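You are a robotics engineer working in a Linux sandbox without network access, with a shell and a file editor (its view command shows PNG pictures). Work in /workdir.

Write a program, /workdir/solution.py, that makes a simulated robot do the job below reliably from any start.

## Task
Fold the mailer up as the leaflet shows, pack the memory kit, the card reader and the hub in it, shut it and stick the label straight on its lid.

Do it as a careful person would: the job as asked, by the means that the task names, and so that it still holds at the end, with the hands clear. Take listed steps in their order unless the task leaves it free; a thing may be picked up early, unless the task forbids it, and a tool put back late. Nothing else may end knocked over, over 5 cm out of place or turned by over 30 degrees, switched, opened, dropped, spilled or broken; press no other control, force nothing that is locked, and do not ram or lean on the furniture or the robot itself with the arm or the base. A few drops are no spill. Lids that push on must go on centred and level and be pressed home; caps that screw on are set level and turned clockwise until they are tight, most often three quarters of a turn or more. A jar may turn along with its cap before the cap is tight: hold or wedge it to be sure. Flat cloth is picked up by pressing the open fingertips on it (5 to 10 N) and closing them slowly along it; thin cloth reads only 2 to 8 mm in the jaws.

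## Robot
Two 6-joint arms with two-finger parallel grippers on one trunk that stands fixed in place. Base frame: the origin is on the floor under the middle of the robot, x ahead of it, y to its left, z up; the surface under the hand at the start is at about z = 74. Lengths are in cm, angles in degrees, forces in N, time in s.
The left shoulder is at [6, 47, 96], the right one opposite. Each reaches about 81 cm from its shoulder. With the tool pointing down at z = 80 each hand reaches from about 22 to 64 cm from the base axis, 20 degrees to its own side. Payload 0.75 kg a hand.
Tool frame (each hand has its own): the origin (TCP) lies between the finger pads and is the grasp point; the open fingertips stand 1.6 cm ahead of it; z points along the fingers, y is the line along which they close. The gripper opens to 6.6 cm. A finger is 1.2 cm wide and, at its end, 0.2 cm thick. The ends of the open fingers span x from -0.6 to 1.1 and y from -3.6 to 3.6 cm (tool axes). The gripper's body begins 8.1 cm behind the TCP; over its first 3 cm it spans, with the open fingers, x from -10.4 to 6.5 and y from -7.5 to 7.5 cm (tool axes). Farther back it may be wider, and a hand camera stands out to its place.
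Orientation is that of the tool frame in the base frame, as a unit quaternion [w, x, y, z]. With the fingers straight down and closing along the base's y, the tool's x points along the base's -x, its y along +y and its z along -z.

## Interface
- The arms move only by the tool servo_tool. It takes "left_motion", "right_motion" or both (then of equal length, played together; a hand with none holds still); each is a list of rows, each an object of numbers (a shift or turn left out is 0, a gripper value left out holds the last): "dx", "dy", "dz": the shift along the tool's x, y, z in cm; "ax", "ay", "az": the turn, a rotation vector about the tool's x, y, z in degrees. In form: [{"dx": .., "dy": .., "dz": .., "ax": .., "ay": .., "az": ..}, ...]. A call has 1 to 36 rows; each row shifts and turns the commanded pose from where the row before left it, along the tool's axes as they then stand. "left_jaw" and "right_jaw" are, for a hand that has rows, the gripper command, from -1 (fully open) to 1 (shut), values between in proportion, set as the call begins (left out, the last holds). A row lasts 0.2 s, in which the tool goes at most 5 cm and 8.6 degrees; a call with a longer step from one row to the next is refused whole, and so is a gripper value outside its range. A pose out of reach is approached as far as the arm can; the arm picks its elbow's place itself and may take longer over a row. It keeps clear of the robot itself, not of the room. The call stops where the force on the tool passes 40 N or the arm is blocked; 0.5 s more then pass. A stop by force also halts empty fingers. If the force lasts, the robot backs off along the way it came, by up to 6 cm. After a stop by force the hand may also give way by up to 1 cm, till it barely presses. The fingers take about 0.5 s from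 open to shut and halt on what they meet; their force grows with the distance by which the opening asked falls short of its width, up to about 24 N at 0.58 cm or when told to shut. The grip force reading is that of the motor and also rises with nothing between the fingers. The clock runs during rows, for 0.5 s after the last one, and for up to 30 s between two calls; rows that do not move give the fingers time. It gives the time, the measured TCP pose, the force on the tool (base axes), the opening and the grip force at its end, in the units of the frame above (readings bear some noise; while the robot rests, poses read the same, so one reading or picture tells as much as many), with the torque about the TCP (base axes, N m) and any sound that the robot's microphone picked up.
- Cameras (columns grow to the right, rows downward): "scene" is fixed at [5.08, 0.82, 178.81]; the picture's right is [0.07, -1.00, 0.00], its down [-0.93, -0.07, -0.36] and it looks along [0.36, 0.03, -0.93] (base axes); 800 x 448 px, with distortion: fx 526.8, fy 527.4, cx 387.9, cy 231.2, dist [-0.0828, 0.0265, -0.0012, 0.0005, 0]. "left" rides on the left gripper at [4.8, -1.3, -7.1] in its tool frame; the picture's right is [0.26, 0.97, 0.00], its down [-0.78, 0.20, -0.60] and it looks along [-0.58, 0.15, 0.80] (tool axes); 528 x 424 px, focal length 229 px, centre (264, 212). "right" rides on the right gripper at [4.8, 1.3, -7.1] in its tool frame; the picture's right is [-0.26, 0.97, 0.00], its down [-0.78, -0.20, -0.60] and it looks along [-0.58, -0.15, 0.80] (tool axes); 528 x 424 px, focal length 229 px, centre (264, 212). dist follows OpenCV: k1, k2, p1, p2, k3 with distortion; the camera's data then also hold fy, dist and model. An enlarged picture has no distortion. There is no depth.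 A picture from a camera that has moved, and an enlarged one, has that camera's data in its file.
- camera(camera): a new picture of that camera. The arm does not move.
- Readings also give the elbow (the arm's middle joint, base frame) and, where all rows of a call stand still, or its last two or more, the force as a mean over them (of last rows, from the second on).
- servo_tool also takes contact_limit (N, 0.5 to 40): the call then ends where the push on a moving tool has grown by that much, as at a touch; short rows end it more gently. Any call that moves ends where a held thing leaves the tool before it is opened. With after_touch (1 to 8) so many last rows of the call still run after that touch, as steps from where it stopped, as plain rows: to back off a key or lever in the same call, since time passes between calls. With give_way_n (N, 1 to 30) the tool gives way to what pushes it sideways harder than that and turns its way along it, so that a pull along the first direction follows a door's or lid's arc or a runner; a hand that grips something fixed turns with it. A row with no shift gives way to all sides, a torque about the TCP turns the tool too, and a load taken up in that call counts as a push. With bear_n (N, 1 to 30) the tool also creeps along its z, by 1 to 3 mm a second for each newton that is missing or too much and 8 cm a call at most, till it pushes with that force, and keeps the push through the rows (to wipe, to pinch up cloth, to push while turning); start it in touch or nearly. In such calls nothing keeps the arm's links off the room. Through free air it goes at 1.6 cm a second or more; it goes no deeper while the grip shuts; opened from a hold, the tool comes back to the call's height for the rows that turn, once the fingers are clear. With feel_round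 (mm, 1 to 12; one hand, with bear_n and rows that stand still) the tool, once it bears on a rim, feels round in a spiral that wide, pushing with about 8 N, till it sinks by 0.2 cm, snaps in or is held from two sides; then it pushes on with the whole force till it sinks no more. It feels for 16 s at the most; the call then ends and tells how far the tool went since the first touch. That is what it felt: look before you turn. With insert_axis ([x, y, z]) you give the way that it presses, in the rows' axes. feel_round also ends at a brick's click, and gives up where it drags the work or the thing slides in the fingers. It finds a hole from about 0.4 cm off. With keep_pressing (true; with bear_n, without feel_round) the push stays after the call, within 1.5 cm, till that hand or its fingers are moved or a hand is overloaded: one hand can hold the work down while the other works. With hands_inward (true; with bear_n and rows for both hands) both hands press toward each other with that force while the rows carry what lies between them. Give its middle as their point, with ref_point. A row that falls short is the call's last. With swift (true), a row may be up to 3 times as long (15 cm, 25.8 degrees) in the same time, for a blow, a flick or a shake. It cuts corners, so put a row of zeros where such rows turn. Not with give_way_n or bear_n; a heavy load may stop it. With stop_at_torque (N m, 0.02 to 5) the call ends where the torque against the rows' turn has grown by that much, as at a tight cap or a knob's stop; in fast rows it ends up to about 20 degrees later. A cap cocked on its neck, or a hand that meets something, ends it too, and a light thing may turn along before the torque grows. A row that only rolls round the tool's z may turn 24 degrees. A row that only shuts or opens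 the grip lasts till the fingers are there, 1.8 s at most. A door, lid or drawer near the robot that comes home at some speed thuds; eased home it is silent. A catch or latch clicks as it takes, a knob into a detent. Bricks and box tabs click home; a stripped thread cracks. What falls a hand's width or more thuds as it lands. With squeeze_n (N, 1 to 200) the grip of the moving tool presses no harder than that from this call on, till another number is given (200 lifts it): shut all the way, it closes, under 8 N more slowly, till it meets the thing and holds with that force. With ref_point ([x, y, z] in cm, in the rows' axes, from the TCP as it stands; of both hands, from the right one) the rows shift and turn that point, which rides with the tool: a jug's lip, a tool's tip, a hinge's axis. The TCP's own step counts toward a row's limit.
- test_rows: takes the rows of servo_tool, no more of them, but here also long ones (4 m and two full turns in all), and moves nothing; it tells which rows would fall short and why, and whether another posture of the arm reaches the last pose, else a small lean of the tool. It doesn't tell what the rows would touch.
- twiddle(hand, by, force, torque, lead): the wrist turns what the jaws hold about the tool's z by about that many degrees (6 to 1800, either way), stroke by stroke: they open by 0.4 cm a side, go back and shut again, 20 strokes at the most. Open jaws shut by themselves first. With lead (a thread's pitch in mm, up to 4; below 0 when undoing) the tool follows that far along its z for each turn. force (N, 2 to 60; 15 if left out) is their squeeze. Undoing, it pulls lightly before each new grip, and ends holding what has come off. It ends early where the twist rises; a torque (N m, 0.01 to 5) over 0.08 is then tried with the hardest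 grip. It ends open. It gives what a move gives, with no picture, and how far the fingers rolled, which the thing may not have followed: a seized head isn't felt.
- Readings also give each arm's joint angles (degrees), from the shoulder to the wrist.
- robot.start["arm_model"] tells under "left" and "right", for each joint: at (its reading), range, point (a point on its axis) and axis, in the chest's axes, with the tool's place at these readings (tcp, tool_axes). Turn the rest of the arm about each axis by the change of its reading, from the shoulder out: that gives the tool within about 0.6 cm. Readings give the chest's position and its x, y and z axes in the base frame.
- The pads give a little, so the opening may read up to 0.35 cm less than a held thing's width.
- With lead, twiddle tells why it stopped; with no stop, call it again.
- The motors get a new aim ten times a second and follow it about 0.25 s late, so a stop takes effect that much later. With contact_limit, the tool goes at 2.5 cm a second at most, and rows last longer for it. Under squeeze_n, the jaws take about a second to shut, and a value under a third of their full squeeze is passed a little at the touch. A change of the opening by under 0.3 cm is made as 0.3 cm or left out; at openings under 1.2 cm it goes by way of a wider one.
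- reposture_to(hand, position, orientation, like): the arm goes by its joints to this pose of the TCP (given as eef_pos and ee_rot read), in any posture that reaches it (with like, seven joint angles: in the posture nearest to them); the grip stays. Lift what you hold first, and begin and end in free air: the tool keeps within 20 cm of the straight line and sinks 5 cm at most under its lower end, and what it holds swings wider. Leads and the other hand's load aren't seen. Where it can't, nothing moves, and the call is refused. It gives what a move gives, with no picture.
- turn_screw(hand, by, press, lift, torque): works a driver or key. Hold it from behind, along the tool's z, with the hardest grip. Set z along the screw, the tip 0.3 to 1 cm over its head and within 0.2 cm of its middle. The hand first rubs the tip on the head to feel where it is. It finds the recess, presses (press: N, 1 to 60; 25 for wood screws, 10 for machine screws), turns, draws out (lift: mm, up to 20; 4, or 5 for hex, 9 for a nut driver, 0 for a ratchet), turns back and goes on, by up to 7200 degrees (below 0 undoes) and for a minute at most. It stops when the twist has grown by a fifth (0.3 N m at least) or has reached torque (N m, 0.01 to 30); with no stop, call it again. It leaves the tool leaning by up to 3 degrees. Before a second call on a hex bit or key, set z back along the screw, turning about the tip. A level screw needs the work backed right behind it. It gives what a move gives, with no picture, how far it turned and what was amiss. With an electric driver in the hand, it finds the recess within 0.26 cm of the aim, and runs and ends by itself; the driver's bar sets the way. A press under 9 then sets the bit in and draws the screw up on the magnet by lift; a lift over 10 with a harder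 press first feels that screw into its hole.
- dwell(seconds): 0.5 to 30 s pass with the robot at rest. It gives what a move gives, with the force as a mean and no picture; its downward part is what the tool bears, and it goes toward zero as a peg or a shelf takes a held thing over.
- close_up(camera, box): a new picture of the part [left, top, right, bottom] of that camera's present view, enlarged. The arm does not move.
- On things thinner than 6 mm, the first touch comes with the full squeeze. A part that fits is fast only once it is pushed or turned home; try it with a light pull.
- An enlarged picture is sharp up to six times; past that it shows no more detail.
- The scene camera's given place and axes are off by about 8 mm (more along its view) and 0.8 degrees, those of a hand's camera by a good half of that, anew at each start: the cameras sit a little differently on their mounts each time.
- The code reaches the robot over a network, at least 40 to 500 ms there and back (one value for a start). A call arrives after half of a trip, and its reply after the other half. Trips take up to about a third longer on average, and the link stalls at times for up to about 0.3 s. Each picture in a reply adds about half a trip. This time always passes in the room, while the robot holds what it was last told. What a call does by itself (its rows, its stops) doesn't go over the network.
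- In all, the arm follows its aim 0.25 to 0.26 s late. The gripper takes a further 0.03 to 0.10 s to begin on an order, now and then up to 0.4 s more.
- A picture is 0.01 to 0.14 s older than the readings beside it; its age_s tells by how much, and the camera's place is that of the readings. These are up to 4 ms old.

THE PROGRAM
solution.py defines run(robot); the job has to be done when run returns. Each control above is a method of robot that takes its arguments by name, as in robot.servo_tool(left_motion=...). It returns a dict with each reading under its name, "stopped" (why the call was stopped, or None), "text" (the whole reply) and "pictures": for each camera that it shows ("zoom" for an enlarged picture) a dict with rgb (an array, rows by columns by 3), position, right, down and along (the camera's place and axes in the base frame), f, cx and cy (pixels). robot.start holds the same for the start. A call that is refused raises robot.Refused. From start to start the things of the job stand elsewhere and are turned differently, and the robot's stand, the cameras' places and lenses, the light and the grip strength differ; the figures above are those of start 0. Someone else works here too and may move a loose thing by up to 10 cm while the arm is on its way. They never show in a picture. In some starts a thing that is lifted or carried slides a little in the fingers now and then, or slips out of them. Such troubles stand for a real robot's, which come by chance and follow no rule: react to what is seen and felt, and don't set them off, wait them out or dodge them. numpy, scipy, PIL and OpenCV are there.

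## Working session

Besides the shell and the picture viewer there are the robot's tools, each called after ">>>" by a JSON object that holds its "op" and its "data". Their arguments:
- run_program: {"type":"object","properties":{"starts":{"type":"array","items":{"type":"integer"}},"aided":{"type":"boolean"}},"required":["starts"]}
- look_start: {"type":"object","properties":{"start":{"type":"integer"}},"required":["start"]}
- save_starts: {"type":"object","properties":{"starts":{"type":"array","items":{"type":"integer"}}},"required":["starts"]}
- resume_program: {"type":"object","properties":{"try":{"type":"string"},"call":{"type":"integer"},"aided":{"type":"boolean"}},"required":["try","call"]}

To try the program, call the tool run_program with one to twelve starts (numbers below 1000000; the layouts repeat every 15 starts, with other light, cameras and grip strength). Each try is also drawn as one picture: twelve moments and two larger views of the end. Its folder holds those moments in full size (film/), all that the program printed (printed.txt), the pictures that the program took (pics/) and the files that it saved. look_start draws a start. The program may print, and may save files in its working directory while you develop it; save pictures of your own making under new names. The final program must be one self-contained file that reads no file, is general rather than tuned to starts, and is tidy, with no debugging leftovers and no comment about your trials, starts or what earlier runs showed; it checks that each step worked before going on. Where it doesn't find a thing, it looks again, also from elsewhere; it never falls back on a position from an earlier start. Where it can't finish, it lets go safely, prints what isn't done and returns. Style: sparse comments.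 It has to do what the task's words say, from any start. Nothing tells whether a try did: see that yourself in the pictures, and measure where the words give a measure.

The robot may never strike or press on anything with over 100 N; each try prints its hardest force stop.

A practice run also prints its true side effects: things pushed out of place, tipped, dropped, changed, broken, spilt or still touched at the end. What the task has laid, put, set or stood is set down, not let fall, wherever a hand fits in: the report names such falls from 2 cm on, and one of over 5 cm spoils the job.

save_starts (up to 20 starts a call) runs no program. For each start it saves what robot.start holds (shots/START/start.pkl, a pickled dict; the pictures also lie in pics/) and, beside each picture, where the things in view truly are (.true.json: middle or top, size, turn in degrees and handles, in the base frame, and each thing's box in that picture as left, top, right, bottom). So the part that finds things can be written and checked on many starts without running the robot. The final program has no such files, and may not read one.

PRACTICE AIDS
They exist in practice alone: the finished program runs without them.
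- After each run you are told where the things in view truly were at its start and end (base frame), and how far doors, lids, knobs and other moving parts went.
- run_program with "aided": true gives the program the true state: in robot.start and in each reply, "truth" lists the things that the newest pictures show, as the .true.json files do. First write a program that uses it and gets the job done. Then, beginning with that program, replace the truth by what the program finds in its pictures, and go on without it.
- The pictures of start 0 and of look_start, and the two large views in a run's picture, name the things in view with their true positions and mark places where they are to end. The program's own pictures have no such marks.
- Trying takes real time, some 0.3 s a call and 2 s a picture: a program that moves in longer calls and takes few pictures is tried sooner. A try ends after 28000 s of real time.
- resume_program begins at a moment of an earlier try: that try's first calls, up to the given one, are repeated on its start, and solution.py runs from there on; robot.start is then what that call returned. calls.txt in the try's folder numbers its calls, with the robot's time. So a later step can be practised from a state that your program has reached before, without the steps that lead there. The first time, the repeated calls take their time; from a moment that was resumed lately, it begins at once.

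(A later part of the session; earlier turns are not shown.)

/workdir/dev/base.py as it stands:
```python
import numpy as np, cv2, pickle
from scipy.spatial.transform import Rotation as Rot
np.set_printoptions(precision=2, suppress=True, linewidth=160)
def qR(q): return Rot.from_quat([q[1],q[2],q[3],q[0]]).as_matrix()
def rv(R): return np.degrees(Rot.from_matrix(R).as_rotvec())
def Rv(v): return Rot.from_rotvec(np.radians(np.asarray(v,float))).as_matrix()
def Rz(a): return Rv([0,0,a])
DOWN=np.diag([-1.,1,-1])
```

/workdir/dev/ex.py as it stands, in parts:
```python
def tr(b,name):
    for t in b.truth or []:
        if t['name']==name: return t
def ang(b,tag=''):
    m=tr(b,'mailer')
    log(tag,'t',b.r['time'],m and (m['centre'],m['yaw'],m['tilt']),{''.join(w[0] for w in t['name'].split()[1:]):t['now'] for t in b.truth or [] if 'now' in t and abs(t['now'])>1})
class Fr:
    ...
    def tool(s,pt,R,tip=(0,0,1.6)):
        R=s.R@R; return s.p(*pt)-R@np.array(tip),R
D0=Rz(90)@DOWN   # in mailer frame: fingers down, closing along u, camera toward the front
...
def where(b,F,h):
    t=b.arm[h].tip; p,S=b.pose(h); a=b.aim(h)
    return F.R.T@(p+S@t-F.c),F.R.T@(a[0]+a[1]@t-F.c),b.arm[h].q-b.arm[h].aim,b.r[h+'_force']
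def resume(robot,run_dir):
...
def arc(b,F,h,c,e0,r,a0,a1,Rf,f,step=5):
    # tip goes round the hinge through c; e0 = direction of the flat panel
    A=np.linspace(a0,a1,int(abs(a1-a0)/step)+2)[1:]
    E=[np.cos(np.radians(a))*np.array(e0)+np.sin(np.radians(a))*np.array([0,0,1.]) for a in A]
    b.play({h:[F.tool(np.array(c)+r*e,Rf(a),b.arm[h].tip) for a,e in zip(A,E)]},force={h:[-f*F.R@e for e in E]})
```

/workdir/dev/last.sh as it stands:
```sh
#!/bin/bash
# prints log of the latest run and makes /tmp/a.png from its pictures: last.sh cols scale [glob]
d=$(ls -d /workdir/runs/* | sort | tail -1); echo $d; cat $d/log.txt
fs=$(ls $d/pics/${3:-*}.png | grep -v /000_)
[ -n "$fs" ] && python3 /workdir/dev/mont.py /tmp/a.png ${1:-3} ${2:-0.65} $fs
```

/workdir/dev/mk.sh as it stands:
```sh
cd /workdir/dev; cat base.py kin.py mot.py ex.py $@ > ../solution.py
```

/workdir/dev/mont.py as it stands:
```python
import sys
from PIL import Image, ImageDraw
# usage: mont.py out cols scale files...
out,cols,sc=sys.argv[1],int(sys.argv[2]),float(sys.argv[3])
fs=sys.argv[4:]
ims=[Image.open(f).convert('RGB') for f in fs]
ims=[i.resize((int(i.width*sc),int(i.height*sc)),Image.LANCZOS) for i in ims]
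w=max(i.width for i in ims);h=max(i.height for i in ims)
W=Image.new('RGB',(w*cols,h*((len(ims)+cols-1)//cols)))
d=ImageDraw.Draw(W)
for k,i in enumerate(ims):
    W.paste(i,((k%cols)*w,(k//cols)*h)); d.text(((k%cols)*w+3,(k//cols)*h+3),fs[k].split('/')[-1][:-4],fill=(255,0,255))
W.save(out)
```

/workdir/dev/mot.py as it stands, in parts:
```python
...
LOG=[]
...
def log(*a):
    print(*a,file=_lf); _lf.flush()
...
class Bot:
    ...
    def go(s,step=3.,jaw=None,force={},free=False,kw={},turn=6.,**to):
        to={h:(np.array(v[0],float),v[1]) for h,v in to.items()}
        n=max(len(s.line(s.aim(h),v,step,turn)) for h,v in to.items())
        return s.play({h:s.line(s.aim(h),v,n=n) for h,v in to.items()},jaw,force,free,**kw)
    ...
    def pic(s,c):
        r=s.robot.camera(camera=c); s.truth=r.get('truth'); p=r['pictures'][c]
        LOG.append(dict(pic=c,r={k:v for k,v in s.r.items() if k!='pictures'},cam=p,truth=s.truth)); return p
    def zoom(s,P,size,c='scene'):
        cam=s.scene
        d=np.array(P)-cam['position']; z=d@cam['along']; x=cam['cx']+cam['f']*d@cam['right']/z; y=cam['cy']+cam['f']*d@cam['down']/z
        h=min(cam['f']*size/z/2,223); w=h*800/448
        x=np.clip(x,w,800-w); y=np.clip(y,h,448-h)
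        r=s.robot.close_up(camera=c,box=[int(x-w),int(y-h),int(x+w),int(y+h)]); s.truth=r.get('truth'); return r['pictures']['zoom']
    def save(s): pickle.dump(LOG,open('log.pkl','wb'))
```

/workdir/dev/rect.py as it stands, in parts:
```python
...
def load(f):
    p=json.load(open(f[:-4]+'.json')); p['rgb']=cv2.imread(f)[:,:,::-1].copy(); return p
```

```bash
/workdir/dev/last.sh 6 .5
```

```text
/workdir/runs/014_start3
V1 15 t 16.9 ([35.5, 11.2, 74.1], -87.0, 0) {'riw': 6.5, 'rwt': 6.2}
    [22.63  0.46  1.72] [22.09 -0.    1.45]
V1 30 t 19.2 ([35.5, 11.3, 74.1], -87.0, 0) {'riw': 14.3, 'rwt': 13.7}
    [21.97  0.53  3.5 ] [21.47 -0.    2.95]
 back t 21.9 ([35.5, 11.3, 74.1], -87.0, 0) {}
    [24.47  0.03  2.96] [24.5 -0.   3. ]
V2 15 t 36.3 ([35.5, 11.3, 74.1], -87.0, 0) {'riw': 1.2, 'rwt': 1.5, 'row': 2.3}
    [22.77  0.3   0.94] [22.09 -0.    1.45]
V2 30 t 38.6 ([35.5, 11.3, 74.1], -87.0, 0) {'riw': 10.0, 'rwt': 9.9}
    [22.47  0.3   2.37] [21.47 -0.    2.95]
 back t 41.1 ([35.5, 11.3, 74.1], -87.0, 0) {}
    [24.49 -0.07  2.76] [24.5 -0.   3. ]
V3 15 t 55.2 ([35.5, 11.3, 74.1], -87.0, 0) {'riw': 1.3, 'rwt': 1.5, 'row': 2.1}
    [22.76  0.07  0.82] [22.09 -0.    1.45]
V3 30 t 57.6 ([35.5, 11.3, 74.1], -87.0, 0) {'riw': 9.9, 'rwt': 9.6}
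    [22.44  0.11  2.23] [21.47 -0.    2.95]
 back t 60.1 ([35.5, 11.3, 74.1], -87.0, 0) {}
    [24.42 -0.16  2.76] [24.5 -0.   3. ]
V5 15 t 73.7 ([35.5, 11.3, 74.1], -87.0, 0) {'riw': 2.8, 'rwt': 2.8, 'row': 1.3}
    [22.55  0.06  0.94] [22.09 -0.    1.45]
V5 30 t 75.9 ([35.5, 11.3, 74.1], -87.0, 0) {}
    [21.12 -0.32  2.73] [21.47 -0.    2.95]
 back t 78.4 ([35.5, 11.3, 74.1], -87.0, 0) {}
    [24.49 -0.11  2.93] [24.5 -0.   3. ]
```

View /tmp/a.png

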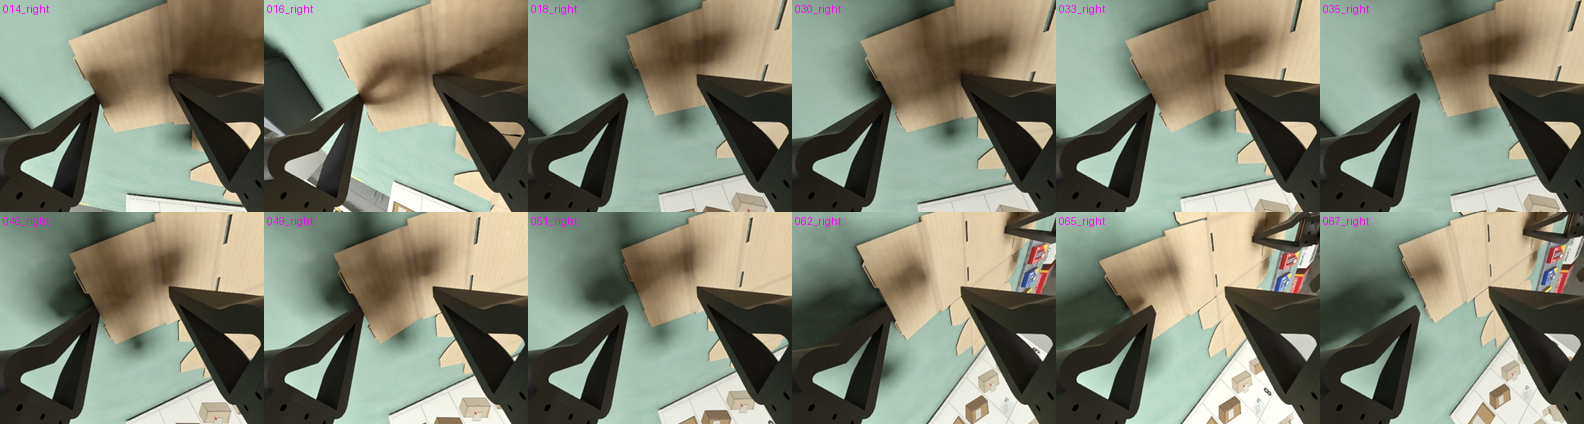

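```bash
cd /workdir
grep -n "19\.[0-9] s\|18\.[0-9] s" runs/014*/calls.txt; cat > dev/e3.py <<'E'
def run(robot):
    b=resume(robot,'014'); F=Fr([35.5,11.3],-86.7)
    def look(tag):
        b.pic('right'); ang(b,tag); log('   ',*where(b,F,'right')[:2]); m=tr(b,'mailer'); return m
    tip=np.array((0,-3.3,1.6)); b.arm['right'].tip=tip
    T=lambda a:Rv([0,a,0])@D0
    Rf=lambda a:T(-26+(a-30)*.2)
    for a0,a1 in ((30,50),(50,70),(70,90)):
        arc(b,F,'right',(16.1,0,.1),(1,0,0),6.4,a0,a1,Rf,5,4); look(' %d'%a1)
    b.go(right=F.tool((18,0,10),T(0),tip),step=.5,force=dict(right=[0,0,0])); look(' back')
    robot.dwell(seconds=10); look('wait')
    b.save()
E
sh dev/mk.sh e3.py
```

```text
12:12 19.2 s servo_tool
13:13 19.4 s camera
```

>>> {"op": "resume_program", "data": {"try": "runs/014_start3", "call": 12, "aided": true}}

```text
start 3: the program ran to its end; ended at 41 s after 10 calls; force stops 0; side effects: post mailer is still touched; picture: runs/015_start3/film.png
truly, at the start (base frame, cm): mailer middle [35.4, 11.3, 74.1], turned -87.0 degrees; memory kit middle [45.4, 42.0, 75.2], turned 82.0 degrees; mailer inside top [35.8, 11.3, 74.3], turned -87.0 degrees; card reader middle [52.9, 40.9, 75.2], turned 82.0 degrees; hub middle [60.5, 39.9, 75.2], turned 82.0 degrees; label middle [32.9, -32.3, 81.5], turned -95.0 degrees; mailer right outer wall middle [35.9, -1.3, 74.1], turned to -0.0 degrees (shut 90.0, open 0.0); mailer right wall top middle [36.1, -4.8, 74.1], turned to 0.0 degrees (shut 90.0, open 0.0); mailer right inner wall middle [36.2, -8.4, 74.1], turned to 0.0 degrees (shut 90.0, open 0.0); mailer right front ear middle [27.4, -0.4, 74.1], turned to -0.0 degrees (shut 90.0, open 0.0); mailer right back ear middle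 [44.4, 0.3, 74.1], turned to 0.0 degrees (shut 90.0, open 0.0); mailer left inner wall middle [34.5, 31.0, 74.1], turned to 0.0 degrees (shut 90.0, open 0.0); mailer left wall top middle [34.6, 27.5, 74.1], turned to 0.0 degrees (shut 90.0, open 0.0); order tray middle [52.9, 40.9, 74.4], turned 82.0 degrees; mailer left back ear middle [43.3, 23.1, 74.1], turned to 0.0 degrees (shut 90.0, open 0.0); mailer front wall middle [26.7, 10.9, 74.1], turned to 0.0 degrees (shut 90.0, open 0.0)
truly, at the end (base frame, cm): mailer middle [35.5, 11.3, 74.1], turned -87.0 degrees; memory kit middle [45.4, 42.0, 75.2], turned 82.0 degrees; mailer inside top [35.9, 11.3, 74.3], turned -87.0 degrees; card reader middle [52.9, 40.9, 75.2], turned 82.0 degrees; hub middle [60.5, 39.9, 75.2], turned 82.0 degrees; label middle [32.9, -32.3, 81.5], turned -95.0 degrees; mailer front wall middle [26.9, 10.8, 74.2], turned to 0.0 degrees (shut 90.0, open 0.0); mailer left outer wall middle [34.9, 23.8, 74.2], turned to 0.0 degrees (shut 90.0, open 0.0); mailer back wall middle [44.2, 11.7, 74.1], turned to -0.0 degrees (shut 90.0, open 0.0); mailer right inner wall middle [36.5, -7.5, 76.4], turned to 43.6 degrees (shut 90.0, open 0.0); mailer right wall top middle [36.3, -4.9, 74.2], turned to 0.8 degrees (shut 90.0, open 0.0); mailer left front ear middle [26.4, 22.2, 74.2], turned to 0.0 degrees (shut 90.0, open 0.0); mailer right outer wall middle [36.2, -1.3, 74.1], turned to -0.0 degrees (shut 90.0, open 0.0); mailer left back ear middle [43.4, 23.1, 74.2], turned to 0.0 degrees (shut 90.0, open 0.0); mailer left wall top middle [34.7, 27.4, 74.2], turned to -0.0 degrees (shut 90.0, open 0.0); mailer right front ear middle [27.6, -0.5, 74.2], turned to 0.0 degrees (shut 90.0,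 open 0.0)
truly, parts that move: mailer right outer wall turns from 90 (shut) to 0 (open) degrees: -0 at the start, -0 to -0 on the way, -0 at the end; mailer right wall top turns from 90 (shut) to 0 (open) degrees: 0 at the start, 0 to 13.6 on the way, 0.8 at the end; mailer right inner wall turns from 90 (shut) to 0 (open) degrees: 0 at the start, 0 to 87.6 on the way, 43.6 at the end; mailer right front ear turns from 90 (shut) to 0 (open) degrees: -0 at the start, -0 to -0 on the way, 0 at the end; mailer right back ear turns from 90 (shut) to 0 (open) degrees: 0 at the start, 0 to 0 on the way, 0 at the end; mailer left inner wall turns from 90 (shut) to 0 (open) degrees: 0 at the start, 0 to 0 on the way, 0 at the end; mailer left wall top turns from 90 (shut) to 0 (open) degrees: 0 at the start, 0 to 0 on the way, -0 at the end; mailer left back ear turns from 90 (shut) to 0 (open) degrees: 0 at the start, 0 to 0 on the way, 0 at the end
```

```bash
/workdir/dev/last.sh 5 .6
```

```text
/workdir/runs/015_start3
 50 t 21.2 ([35.5, 11.3, 74.1], -87.0, 0) {'riw': 32.0, 'rwt': 12.3}
    [20.96  0.45  4.91] [20.21 -0.    5.  ]
 70 t 23.6 ([35.5, 11.3, 74.1], -87.0, 0) {'riw': 63.7, 'rwt': 6.2}
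    [18.74  0.41  6.34] [18.29 -0.    6.11]
 90 t 26.0 ([35.5, 11.3, 74.1], -87.0, 0) {'riw': 87.6, 'rwt': 3.8}
    [16.4   0.41  6.74] [16.1 -0.   6.5]
 back t 29.1 ([35.5, 11.3, 74.1], -87.0, 0) {'riw': 43.6}
    [18.   -0.03  9.82] [18. -0. 10.]
wait t 29.1 ([35.5, 11.3, 74.1], -87.0, 0) {'riw': 43.6}
    [18.   -0.03  9.82] [18. -0. 10.]
```

View /tmp/a.png

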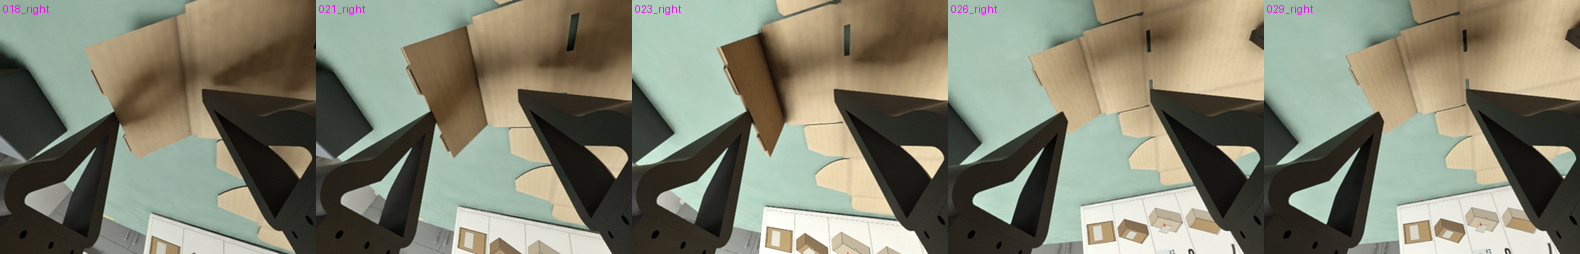

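```bash
cd /workdir
tail -3 runs/015*/calls.txt; cat > dev/e3.py <<'E'
def run(robot):
    b=resume(robot,'015'); F=Fr([35.5,11.3],-86.7)
    def look(tag):
        b.pic('right'); ang(b,tag)
    tip=np.array((0,0,1.6)); b.arm['right'].tip=tip
    T=lambda a:Rv([0,a,0])@D0
    b.go(right=F.tool((24,0,10),T(35),tip),step=1,jaw=dict(right=1))
    b.go(right=F.tool((23,0,3),T(35),tip),step=1)
    b.go(right=F.tool((20.5,0,2),T(35),tip),step=1)
    for A in (110,135,165):
        arc(b,F,'right',(16.4,0,.3),(1,0,0),4.5,25,A,lambda a:T(35),0,8); look('fold')
        arc(b,F,'right',(16.4,0,.3),(1,0,0),4.5,A,25,lambda a:T(35),0,8); look(' rest')
    b.save()
E
sh dev/mk.sh e3.py
```

```text
20 29.3 s camera
21 40.2 s dwell
22 40.4 s camera
```

>>> {"op": "resume_program", "data": {"try": "runs/015_start3", "call": 20, "aided": true}}

```text
start 3: the program ran to its end; ended at 60 s after 15 calls; force stops 0; side effects: post mailer is still touched; picture: runs/016_start3/film.png
truly, at the start (base frame, cm): mailer middle [35.4, 11.3, 74.1], turned -87.0 degrees; memory kit middle [45.4, 42.0, 75.2], turned 82.0 degrees; mailer inside top [35.8, 11.3, 74.3], turned -87.0 degrees; card reader middle [52.9, 40.9, 75.2], turned 82.0 degrees; hub middle [60.5, 39.9, 75.2], turned 82.0 degrees; label middle [32.9, -32.3, 81.5], turned -95.0 degrees; mailer right outer wall middle [35.9, -1.3, 74.1], turned to -0.0 degrees (shut 90.0, open 0.0); mailer right wall top middle [36.1, -4.8, 74.1], turned to 0.0 degrees (shut 90.0, open 0.0); mailer right inner wall middle [36.2, -8.4, 74.1], turned to 0.0 degrees (shut 90.0, open 0.0); mailer right front ear middle [27.4, -0.4, 74.1], turned to -0.0 degrees (shut 90.0, open 0.0); mailer right back ear middle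 [44.4, 0.3, 74.1], turned to 0.0 degrees (shut 90.0, open 0.0); mailer left inner wall middle [34.5, 31.0, 74.1], turned to 0.0 degrees (shut 90.0, open 0.0); mailer left wall top middle [34.6, 27.5, 74.1], turned to 0.0 degrees (shut 90.0, open 0.0); order tray middle [52.9, 40.9, 74.4], turned 82.0 degrees; mailer left back ear middle [43.3, 23.1, 74.1], turned to 0.0 degrees (shut 90.0, open 0.0); mailer front wall middle [26.7, 10.9, 74.1], turned to 0.0 degrees (shut 90.0, open 0.0)
truly, at the end (base frame, cm): mailer middle [35.5, 11.3, 74.1], turned -87.0 degrees; memory kit middle [45.4, 42.0, 75.2], turned 82.0 degrees; mailer inside top [35.9, 11.3, 74.3], turned -87.0 degrees; card reader middle [52.9, 40.9, 75.2], turned 82.0 degrees; hub middle [60.5, 39.9, 75.2], turned 82.0 degrees; label middle [32.9, -32.3, 81.5], turned -95.0 degrees; mailer right inner wall middle [36.4, -5.7, 77.4], turned to 79.7 degrees (shut 90.0, open 0.0); mailer right wall top middle [36.3, -4.9, 74.2], turned to 1.4 degrees (shut 90.0, open 0.0); mailer front wall middle [26.9, 10.8, 74.2], turned to 0.0 degrees (shut 90.0, open 0.0); mailer left outer wall middle [34.9, 23.8, 74.2], turned to 0.0 degrees (shut 90.0, open 0.0); mailer right outer wall middle [36.2, -1.3, 74.2], turned to 0.2 degrees (shut 90.0, open 0.0); mailer back wall middle [44.2, 11.7, 74.1], turned to -0.0 degrees (shut 90.0, open 0.0); mailer left front ear middle [26.4, 22.2, 74.2], turned to 0.0 degrees (shut 90.0, open 0.0); mailer left back ear middle [43.4, 23.1, 74.2], turned to 0.0 degrees (shut 90.0, open 0.0); mailer left wall top middle [34.7, 27.4, 74.2], turned to -0.0 degrees (shut 90.0, open 0.0); mailer right back ear middle [44.6, 0.3, 74.2], turned to 0.0 degrees (shut 90.0, open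 0.0)
truly, parts that move: mailer right outer wall turns from 90 (shut) to 0 (open) degrees: -0 at the start, -0 to 6.9 on the way, 0.2 at the end; mailer right wall top turns from 90 (shut) to 0 (open) degrees: 0 at the start, 0 to 13.6 on the way, 1.4 at the end; mailer right inner wall turns from 90 (shut) to 0 (open) degrees: 0 at the start, 0 to 151.6 on the way, 79.7 at the end; mailer right front ear turns from 90 (shut) to 0 (open) degrees: -0 at the start, -0 to -0 on the way, 0 at the end; mailer right back ear turns from 90 (shut) to 0 (open) degrees: 0 at the start, 0 to 0 on the way, 0 at the end; mailer left inner wall turns from 90 (shut) to 0 (open) degrees: 0 at the start, 0 to 0 on the way, -0 at the end; mailer left wall top turns from 90 (shut) to 0 (open) degrees: 0 at the start, 0 to 0 on the way, -0 at the end; mailer left back ear turns from 90 (shut) to 0 (open) degrees: 0 at the start, 0 to 0 on the way, 0 at the end
```

```bash
/workdir/dev/last.sh 6 .5
```

```text
/workdir/runs/016_start3
fold t 39.1 ([35.5, 11.3, 74.1], -87.0, 0) {'riw': 94.3, 'rwt': 9.9, 'row': 6.9}
 rest t 42.4 ([35.5, 11.3, 74.1], -87.0, 0) {'riw': 48.0, 'rwt': 1.3}
fold t 46.3 ([35.5, 11.3, 74.1], -87.0, 0) {'riw': 122.4, 'rwt': 9.8, 'row': 5.5}
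 rest t 50.2 ([35.5, 11.3, 74.1], -87.0, 0) {'riw': 62.6, 'rwt': 1.4}
fold t 54.9 ([35.5, 11.3, 74.1], -87.0, 0) {'riw': 151.6, 'rwt': 8.7}
 rest t 59.7 ([35.5, 11.3, 74.1], -87.0, 0) {'riw': 79.7, 'rwt': 1.4}
```

```bash
cd /workdir
python3 - <<'E'
import json,numpy as np,collections
acc=collections.defaultdict(list)
for s in range(15):
    seen={}
    for c in ['scene','left','right']:
        for t in json.load(open(f'/workdir/shots/{s}/pics/000_{c}.true.json'))['things']: seen[t['name']]=t
    m=seen['mailer']; c=np.array(m['centre'][:2])
    a=np.radians(m['yaw']); R=np.array([[np.cos(a),np.sin(a)],[-np.sin(a),np.cos(a)]])
    for n,t in seen.items():
        if 'pivot' in t: acc[n.replace('left','').replace('right','')].append(np.abs(np.r_[R@(t['pivot'][:2]-c),R@(t['centre'][:2]-c)]))
for n,v in acc.items(): print(n,len(v),np.mean(v,0).round(2))
E
cat > dev/e5.py <<'E'
def run(robot):
    b=Bot(robot); F=Fr([33.1,8.8],-71.2); rng=np.random.default_rng(1)
    park={'left':([35,50,105],DOWN),'right':([35,-40,105],DOWN)}
    b.go(**park,free=True)
    for u,v in ((-12,-4),(12,-4),(-8,14),(8,14),(0,24),(0,4)):
        p=b.zoom(F.p(u,v,0),22 if v!=4 else 50); LOG.append(dict(pic='zoom',cam=p))
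    for x in (16,18,20,22,24):
      for name,R in (('y',DOWN),('x',Rz(90)@DOWN)):
        p,S=b.arm['right'].cmd; rows=[]
        for q,T in ((np.array([x,-10,100.]),R),)+tuple((np.array([x,-10,z]),R) for z in np.arange(92,75,-1.)):
            rows.append(dict(zip(('dx','dy','dz','ax','ay','az'),map(float,(*(S.T@(q-p)),*rv(S.T@T)))))); p,S=q,T
        log(x,name,robot.test_rows(right_motion=rows)['text'][:160])
    for h,sg in(('left',-1),('right',1)):
        for i in range(16):
            z=rng.uniform(6,22); R=Rv([rng.uniform(-5,20),sg*rng.uniform(-15,35),0])@Rz(rng.uniform(-90,90))@D0
            b.go(free=True,**{h:F.tool((sg*rng.uniform(-2,14),rng.uniform(2,14),z),R)}); b.pic(h)
        b.go(free=True,**{h:park[h]})
    b.save()
E
sh dev/mk.sh e5.py
```

```text
mailer  wall top 21 [15.84  0.09 16.19  0.08]
mailer  outer wall 24 [ 9.33  0.06 12.59  0.07]
mailer  inner wall 18 [16.5   0.09 19.72  0.1 ]
mailer  front ear 25 [ 8.99  8.72 11.38  8.51]
mailer  back ear 16 [ 8.98  8.73 11.37  8.52]
mailer front wall 15 [0.04 5.41 0.06 8.63]
mailer  lid wing 6 [ 8.14 16.99 10.52 17.16]
mailer back wall 12 [0.03 5.41 0.04 8.68]
mailer lid 2 [ 0.09 11.87  0.08 17.12]
```

>>> {"op": "run_program", "data": {"starts": [0]}}

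```text
start 0: the program ran to its end; ended at 106 s after 83 calls; force stops 0; side effects: none; picture: runs/017_start0/film.png
truly, at the start (base frame, cm): mailer middle [33.1, 8.8, 74.1], turned -71.0 degrees; memory kit middle [41.6, 40.1, 75.2], turned 67.0 degrees; mailer inside top [33.4, 8.9, 74.3], turned -71.0 degrees; card reader middle [48.6, 37.1, 75.2], turned 67.0 degrees; hub middle [55.6, 34.1, 75.2], turned 67.0 degrees; label middle [46.4, -39.5, 81.5], turned -59.0 degrees; mailer right wall top middle [38.2, -6.5, 74.1], turned to 0.0 degrees (shut 90.0, open 0.0); mailer right outer wall middle [37.1, -3.1, 74.1], turned to -0.0 degrees (shut 90.0, open 0.0); mailer right inner wall middle [39.4, -9.9, 74.1], turned to 0.0 degrees (shut 90.0, open 0.0); mailer right front ear middle [28.6, -4.7, 74.1], turned to -0.0 degrees (shut 90.0, open 0.0); mailer right back ear middle [44.8, 0.8, 74.1], turned to 0.0 degrees (shut 90.0, open 0.0); order tray middle [48.6, 37.1, 74.4], turned 67.0 degrees; mailer front wall middle [24.9, 6.1, 74.1], turned to 0.0 degrees (shut 90.0, open 0.0); mailer left lid wing middle [45.9, 24.3, 74.1], turned to 0.0 degrees (shut 90.0, open 0.0); mailer back wall middle [41.3, 11.6, 74.1], turned to -0.0 degrees (shut 90.0, open 0.0); mailer left back ear middle [37.5, 22.3, 74.1], turned to 0.0 degrees (shut 90.0, open 0.0)
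truly, at the end (base frame, cm): mailer middle [33.1, 8.8, 74.1], turned -71.0 degrees; memory kit middle [41.6, 40.1, 75.2], turned 67.0 degrees; mailer inside top [33.4, 8.9, 74.3], turned -71.0 degrees; card reader middle [48.6, 37.1, 75.2], turned 67.0 degrees; hub middle [55.6, 34.1, 75.2], turned 67.0 degrees; label middle [46.4, -39.5, 81.5], turned -59.0 degrees; label feeder middle [50.1, -37.3, 77.7], turned -59.0 degrees; order tray middle [48.6, 37.1, 74.4], turned 67.0 degrees; mailer left inner wall middle [26.8, 27.5, 74.1], turned to 0.0 degrees (shut 90.0, open 0.0); mailer left wall top middle [27.9, 24.2, 74.1], turned to 0.0 degrees (shut 90.0, open 0.0); mailer left back ear middle [37.5, 22.3, 74.1], turned to 0.0 degrees (shut 90.0, open 0.0); mailer left lid wing middle [45.9, 24.3, 74.1], turned to 0.0 degrees (shut 90.0, open 0.0); mailer left outer wall middle [29.0, 20.8, 74.1], turned to -0.0 degrees (shut 90.0, open 0.0); mailer right inner wall middle [39.4, -9.9, 74.1], turned to 0.0 degrees (shut 90.0, open 0.0)
truly, parts that move: mailer right wall top turns from 90 (shut) to 0 (open) degrees: 0 at the start, 0 to 0 on the way, 0 at the end; mailer right outer wall turns from 90 (shut) to 0 (open) degrees: -0 at the start, -0 to -0 on the way, -0 at the end; mailer right inner wall turns from 90 (shut) to 0 (open) degrees: 0 at the start, 0 to 0 on the way, 0 at the end; mailer right front ear turns from 90 (shut) to 0 (open) degrees: -0 at the start, -0 to -0 on the way, -0 at the end; mailer right back ear turns from 90 (shut) to 0 (open) degrees: 0 at the start, 0 to 0 on the way, 0 at the end; mailer front wall turns from 90 (shut) to 0 (open) degrees: 0 at the start, 0 to 0 on the way, 0 at the end; mailer left lid wing turns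 from 90 (shut) to 0 (open) degrees: 0 at the start, 0 to 0 on the way, 0 at the end; mailer back wall turns from 90 (shut) to 0 (open) degrees: -0 at the start, -0 to -0 on the way, -0 at the end
```

```bash
/workdir/dev/last.sh 8 .36 '*[tf]t'
```

```text
/workdir/runs/017_start0
16 y right hand would fall short: row 9, 10, 11, 12, 13, 14, 15, 16, 17, 18 (row 9: the arm would meet the robot's body; short by 0.5 cm and 0.0 degrees; no clear po
16 x right hand would fall short: row 9, 10, 11, 12, 13, 14, 15, 16, 17, 18 (row 9: the arm would meet the robot's body; short by 0.7 cm and 0.0 degrees; no clear po
18 y right hand would fall short: row 9, 10, 11, 12, 13, 14, 15, 16, 17, 18 (row 9: the arm would meet the robot's body; short by 0.5 cm and 0.0 degrees; no clear po
18 x right hand would fall short: row 9, 10, 11, 12, 13, 14, 15, 16, 17, 18 (row 9: the arm would meet the robot's body; short by 0.5 cm and 0.0 degrees; no clear po
20 y right hand would fall short: row 15, 16, 17, 18 (row 15: the arm would meet the robot's body; short by 0.5 cm and 0.0 degrees; no clear posture reaches the last
20 x right hand would fall short: row 9, 10, 11, 12, 13, 14, 15, 16, 17, 18 (row 9: the arm would meet the robot's body; short by 0.5 cm and 0.0 degrees; no clear po
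22 y right hand would fall short: row 18 (row 18: the arm would meet the robot's body; short by 0.8 cm and 0.0 degrees; no clear posture reaches the last pose from h
22 x right hand would fall short: row 12, 13, 14, 15, 16, 17, 18 (row 12: the arm would meet the robot's body; short by 1.0 cm and 0.0 degrees; no clear posture reac
24 y every row is in reach
24 x right hand would fall short: row 18 (row 18: the arm would meet the robot's body; short by 0.6 cm and 0.0 degrees; no clear posture reaches the last pose from h
```

View /tmp/a.png

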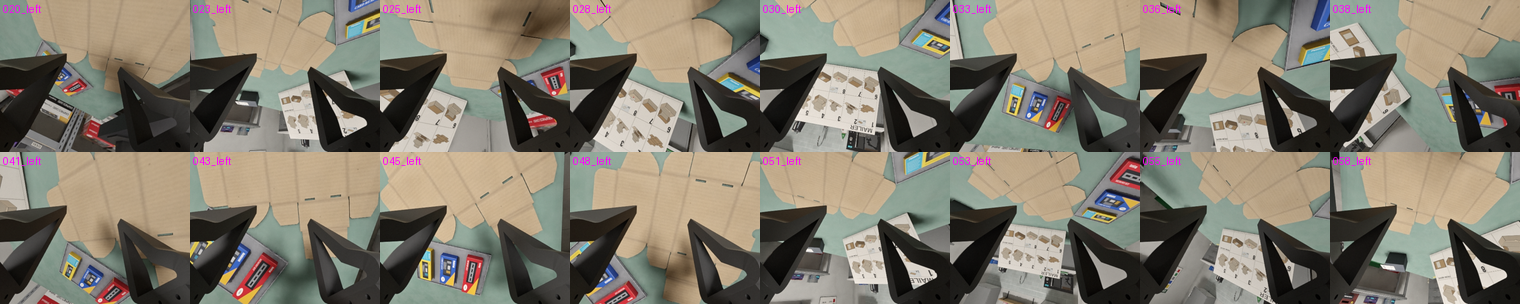

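```bash
cd /workdir; ls dev runs; cat dev/base.py dev/kin.py
```

```text
dev:
base.py
e1.py
e2.py
e3.py
e4.py
e5.py
ex.py
kin.py
last.sh
mk.sh
mont.py
mot.py
rect.py

runs:
002_start1
003_start0
004_start0
005_start2
006_start3
007_start3
008_start3
009_start3
010_start3
011_start3
012_start3
013_start7
014_start3
015_start3
016_start3
017_start0
import numpy as np, cv2, pickle
from scipy.spatial.transform import Rotation as Rot
np.set_printoptions(precision=2, suppress=True, linewidth=160)
def qR(q): return Rot.from_quat([q[1],q[2],q[3],q[0]]).as_matrix()
def rv(R): return np.degrees(Rot.from_matrix(R).as_rotvec())
def Rv(v): return Rot.from_rotvec(np.radians(np.asarray(v,float))).as_matrix()
def Rz(a): return Rv([0,0,a])
DOWN=np.diag([-1.,1,-1])
class Chain:
    """Forward and inverse kinematics of one arm, joint angles in degrees."""
    def __init__(s, model, chest):
        keep=[0,1,3,4,5,6]
        s.at=np.array(model['at'])[keep]; s.range=np.array(model['range'])[keep]
        s.point=np.array(model['point'])[keep]+chest
        s.axis=np.array(model['axis'])[keep]; s.axis/=np.linalg.norm(s.axis,axis=1)[:,None]
        s.tcp=np.array(model['tcp'])+chest
        u,_,vt=np.linalg.svd(np.array(model['tool_axes']).T); s.R=u@vt
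    def frames(s,q):
        R=np.eye(3); t=np.zeros(3); pts=[]; axs=[]
        for a,p,d in zip(s.axis,s.point,np.radians(q-s.at)):
            pts.append(R@p+t); axs.append(R@a)
            S=cv2.Rodrigues(a*d)[0]; t=t+R@(p-S@p); R=R@S
        return R@s.tcp+t,R@s.R,np.array(pts),np.array(axs)
    def fk(s,q): return s.frames(q)[:2]
    def jac(s,q):
        p,R,pts,axs=s.frames(q)
        return np.vstack([np.cross(axs,p-pts).T*np.pi/180,axs.T])
    def ik(s,pose,q):
        q=np.array(q,float)
        for _ in range(30):
            p,R,pts,axs=s.frames(q)
            e=np.r_[pose[0]-p,rv(pose[1]@R.T)]
            if np.abs(e).max()<1e-3: break
            J=np.vstack([np.cross(axs,p-pts).T*np.pi/180,axs.T])
            d=np.linalg.solve(J.T@J+1e-5*np.eye(6),J.T@e)
            q+=d*min(1,20/np.abs(d).max())
        return q
```

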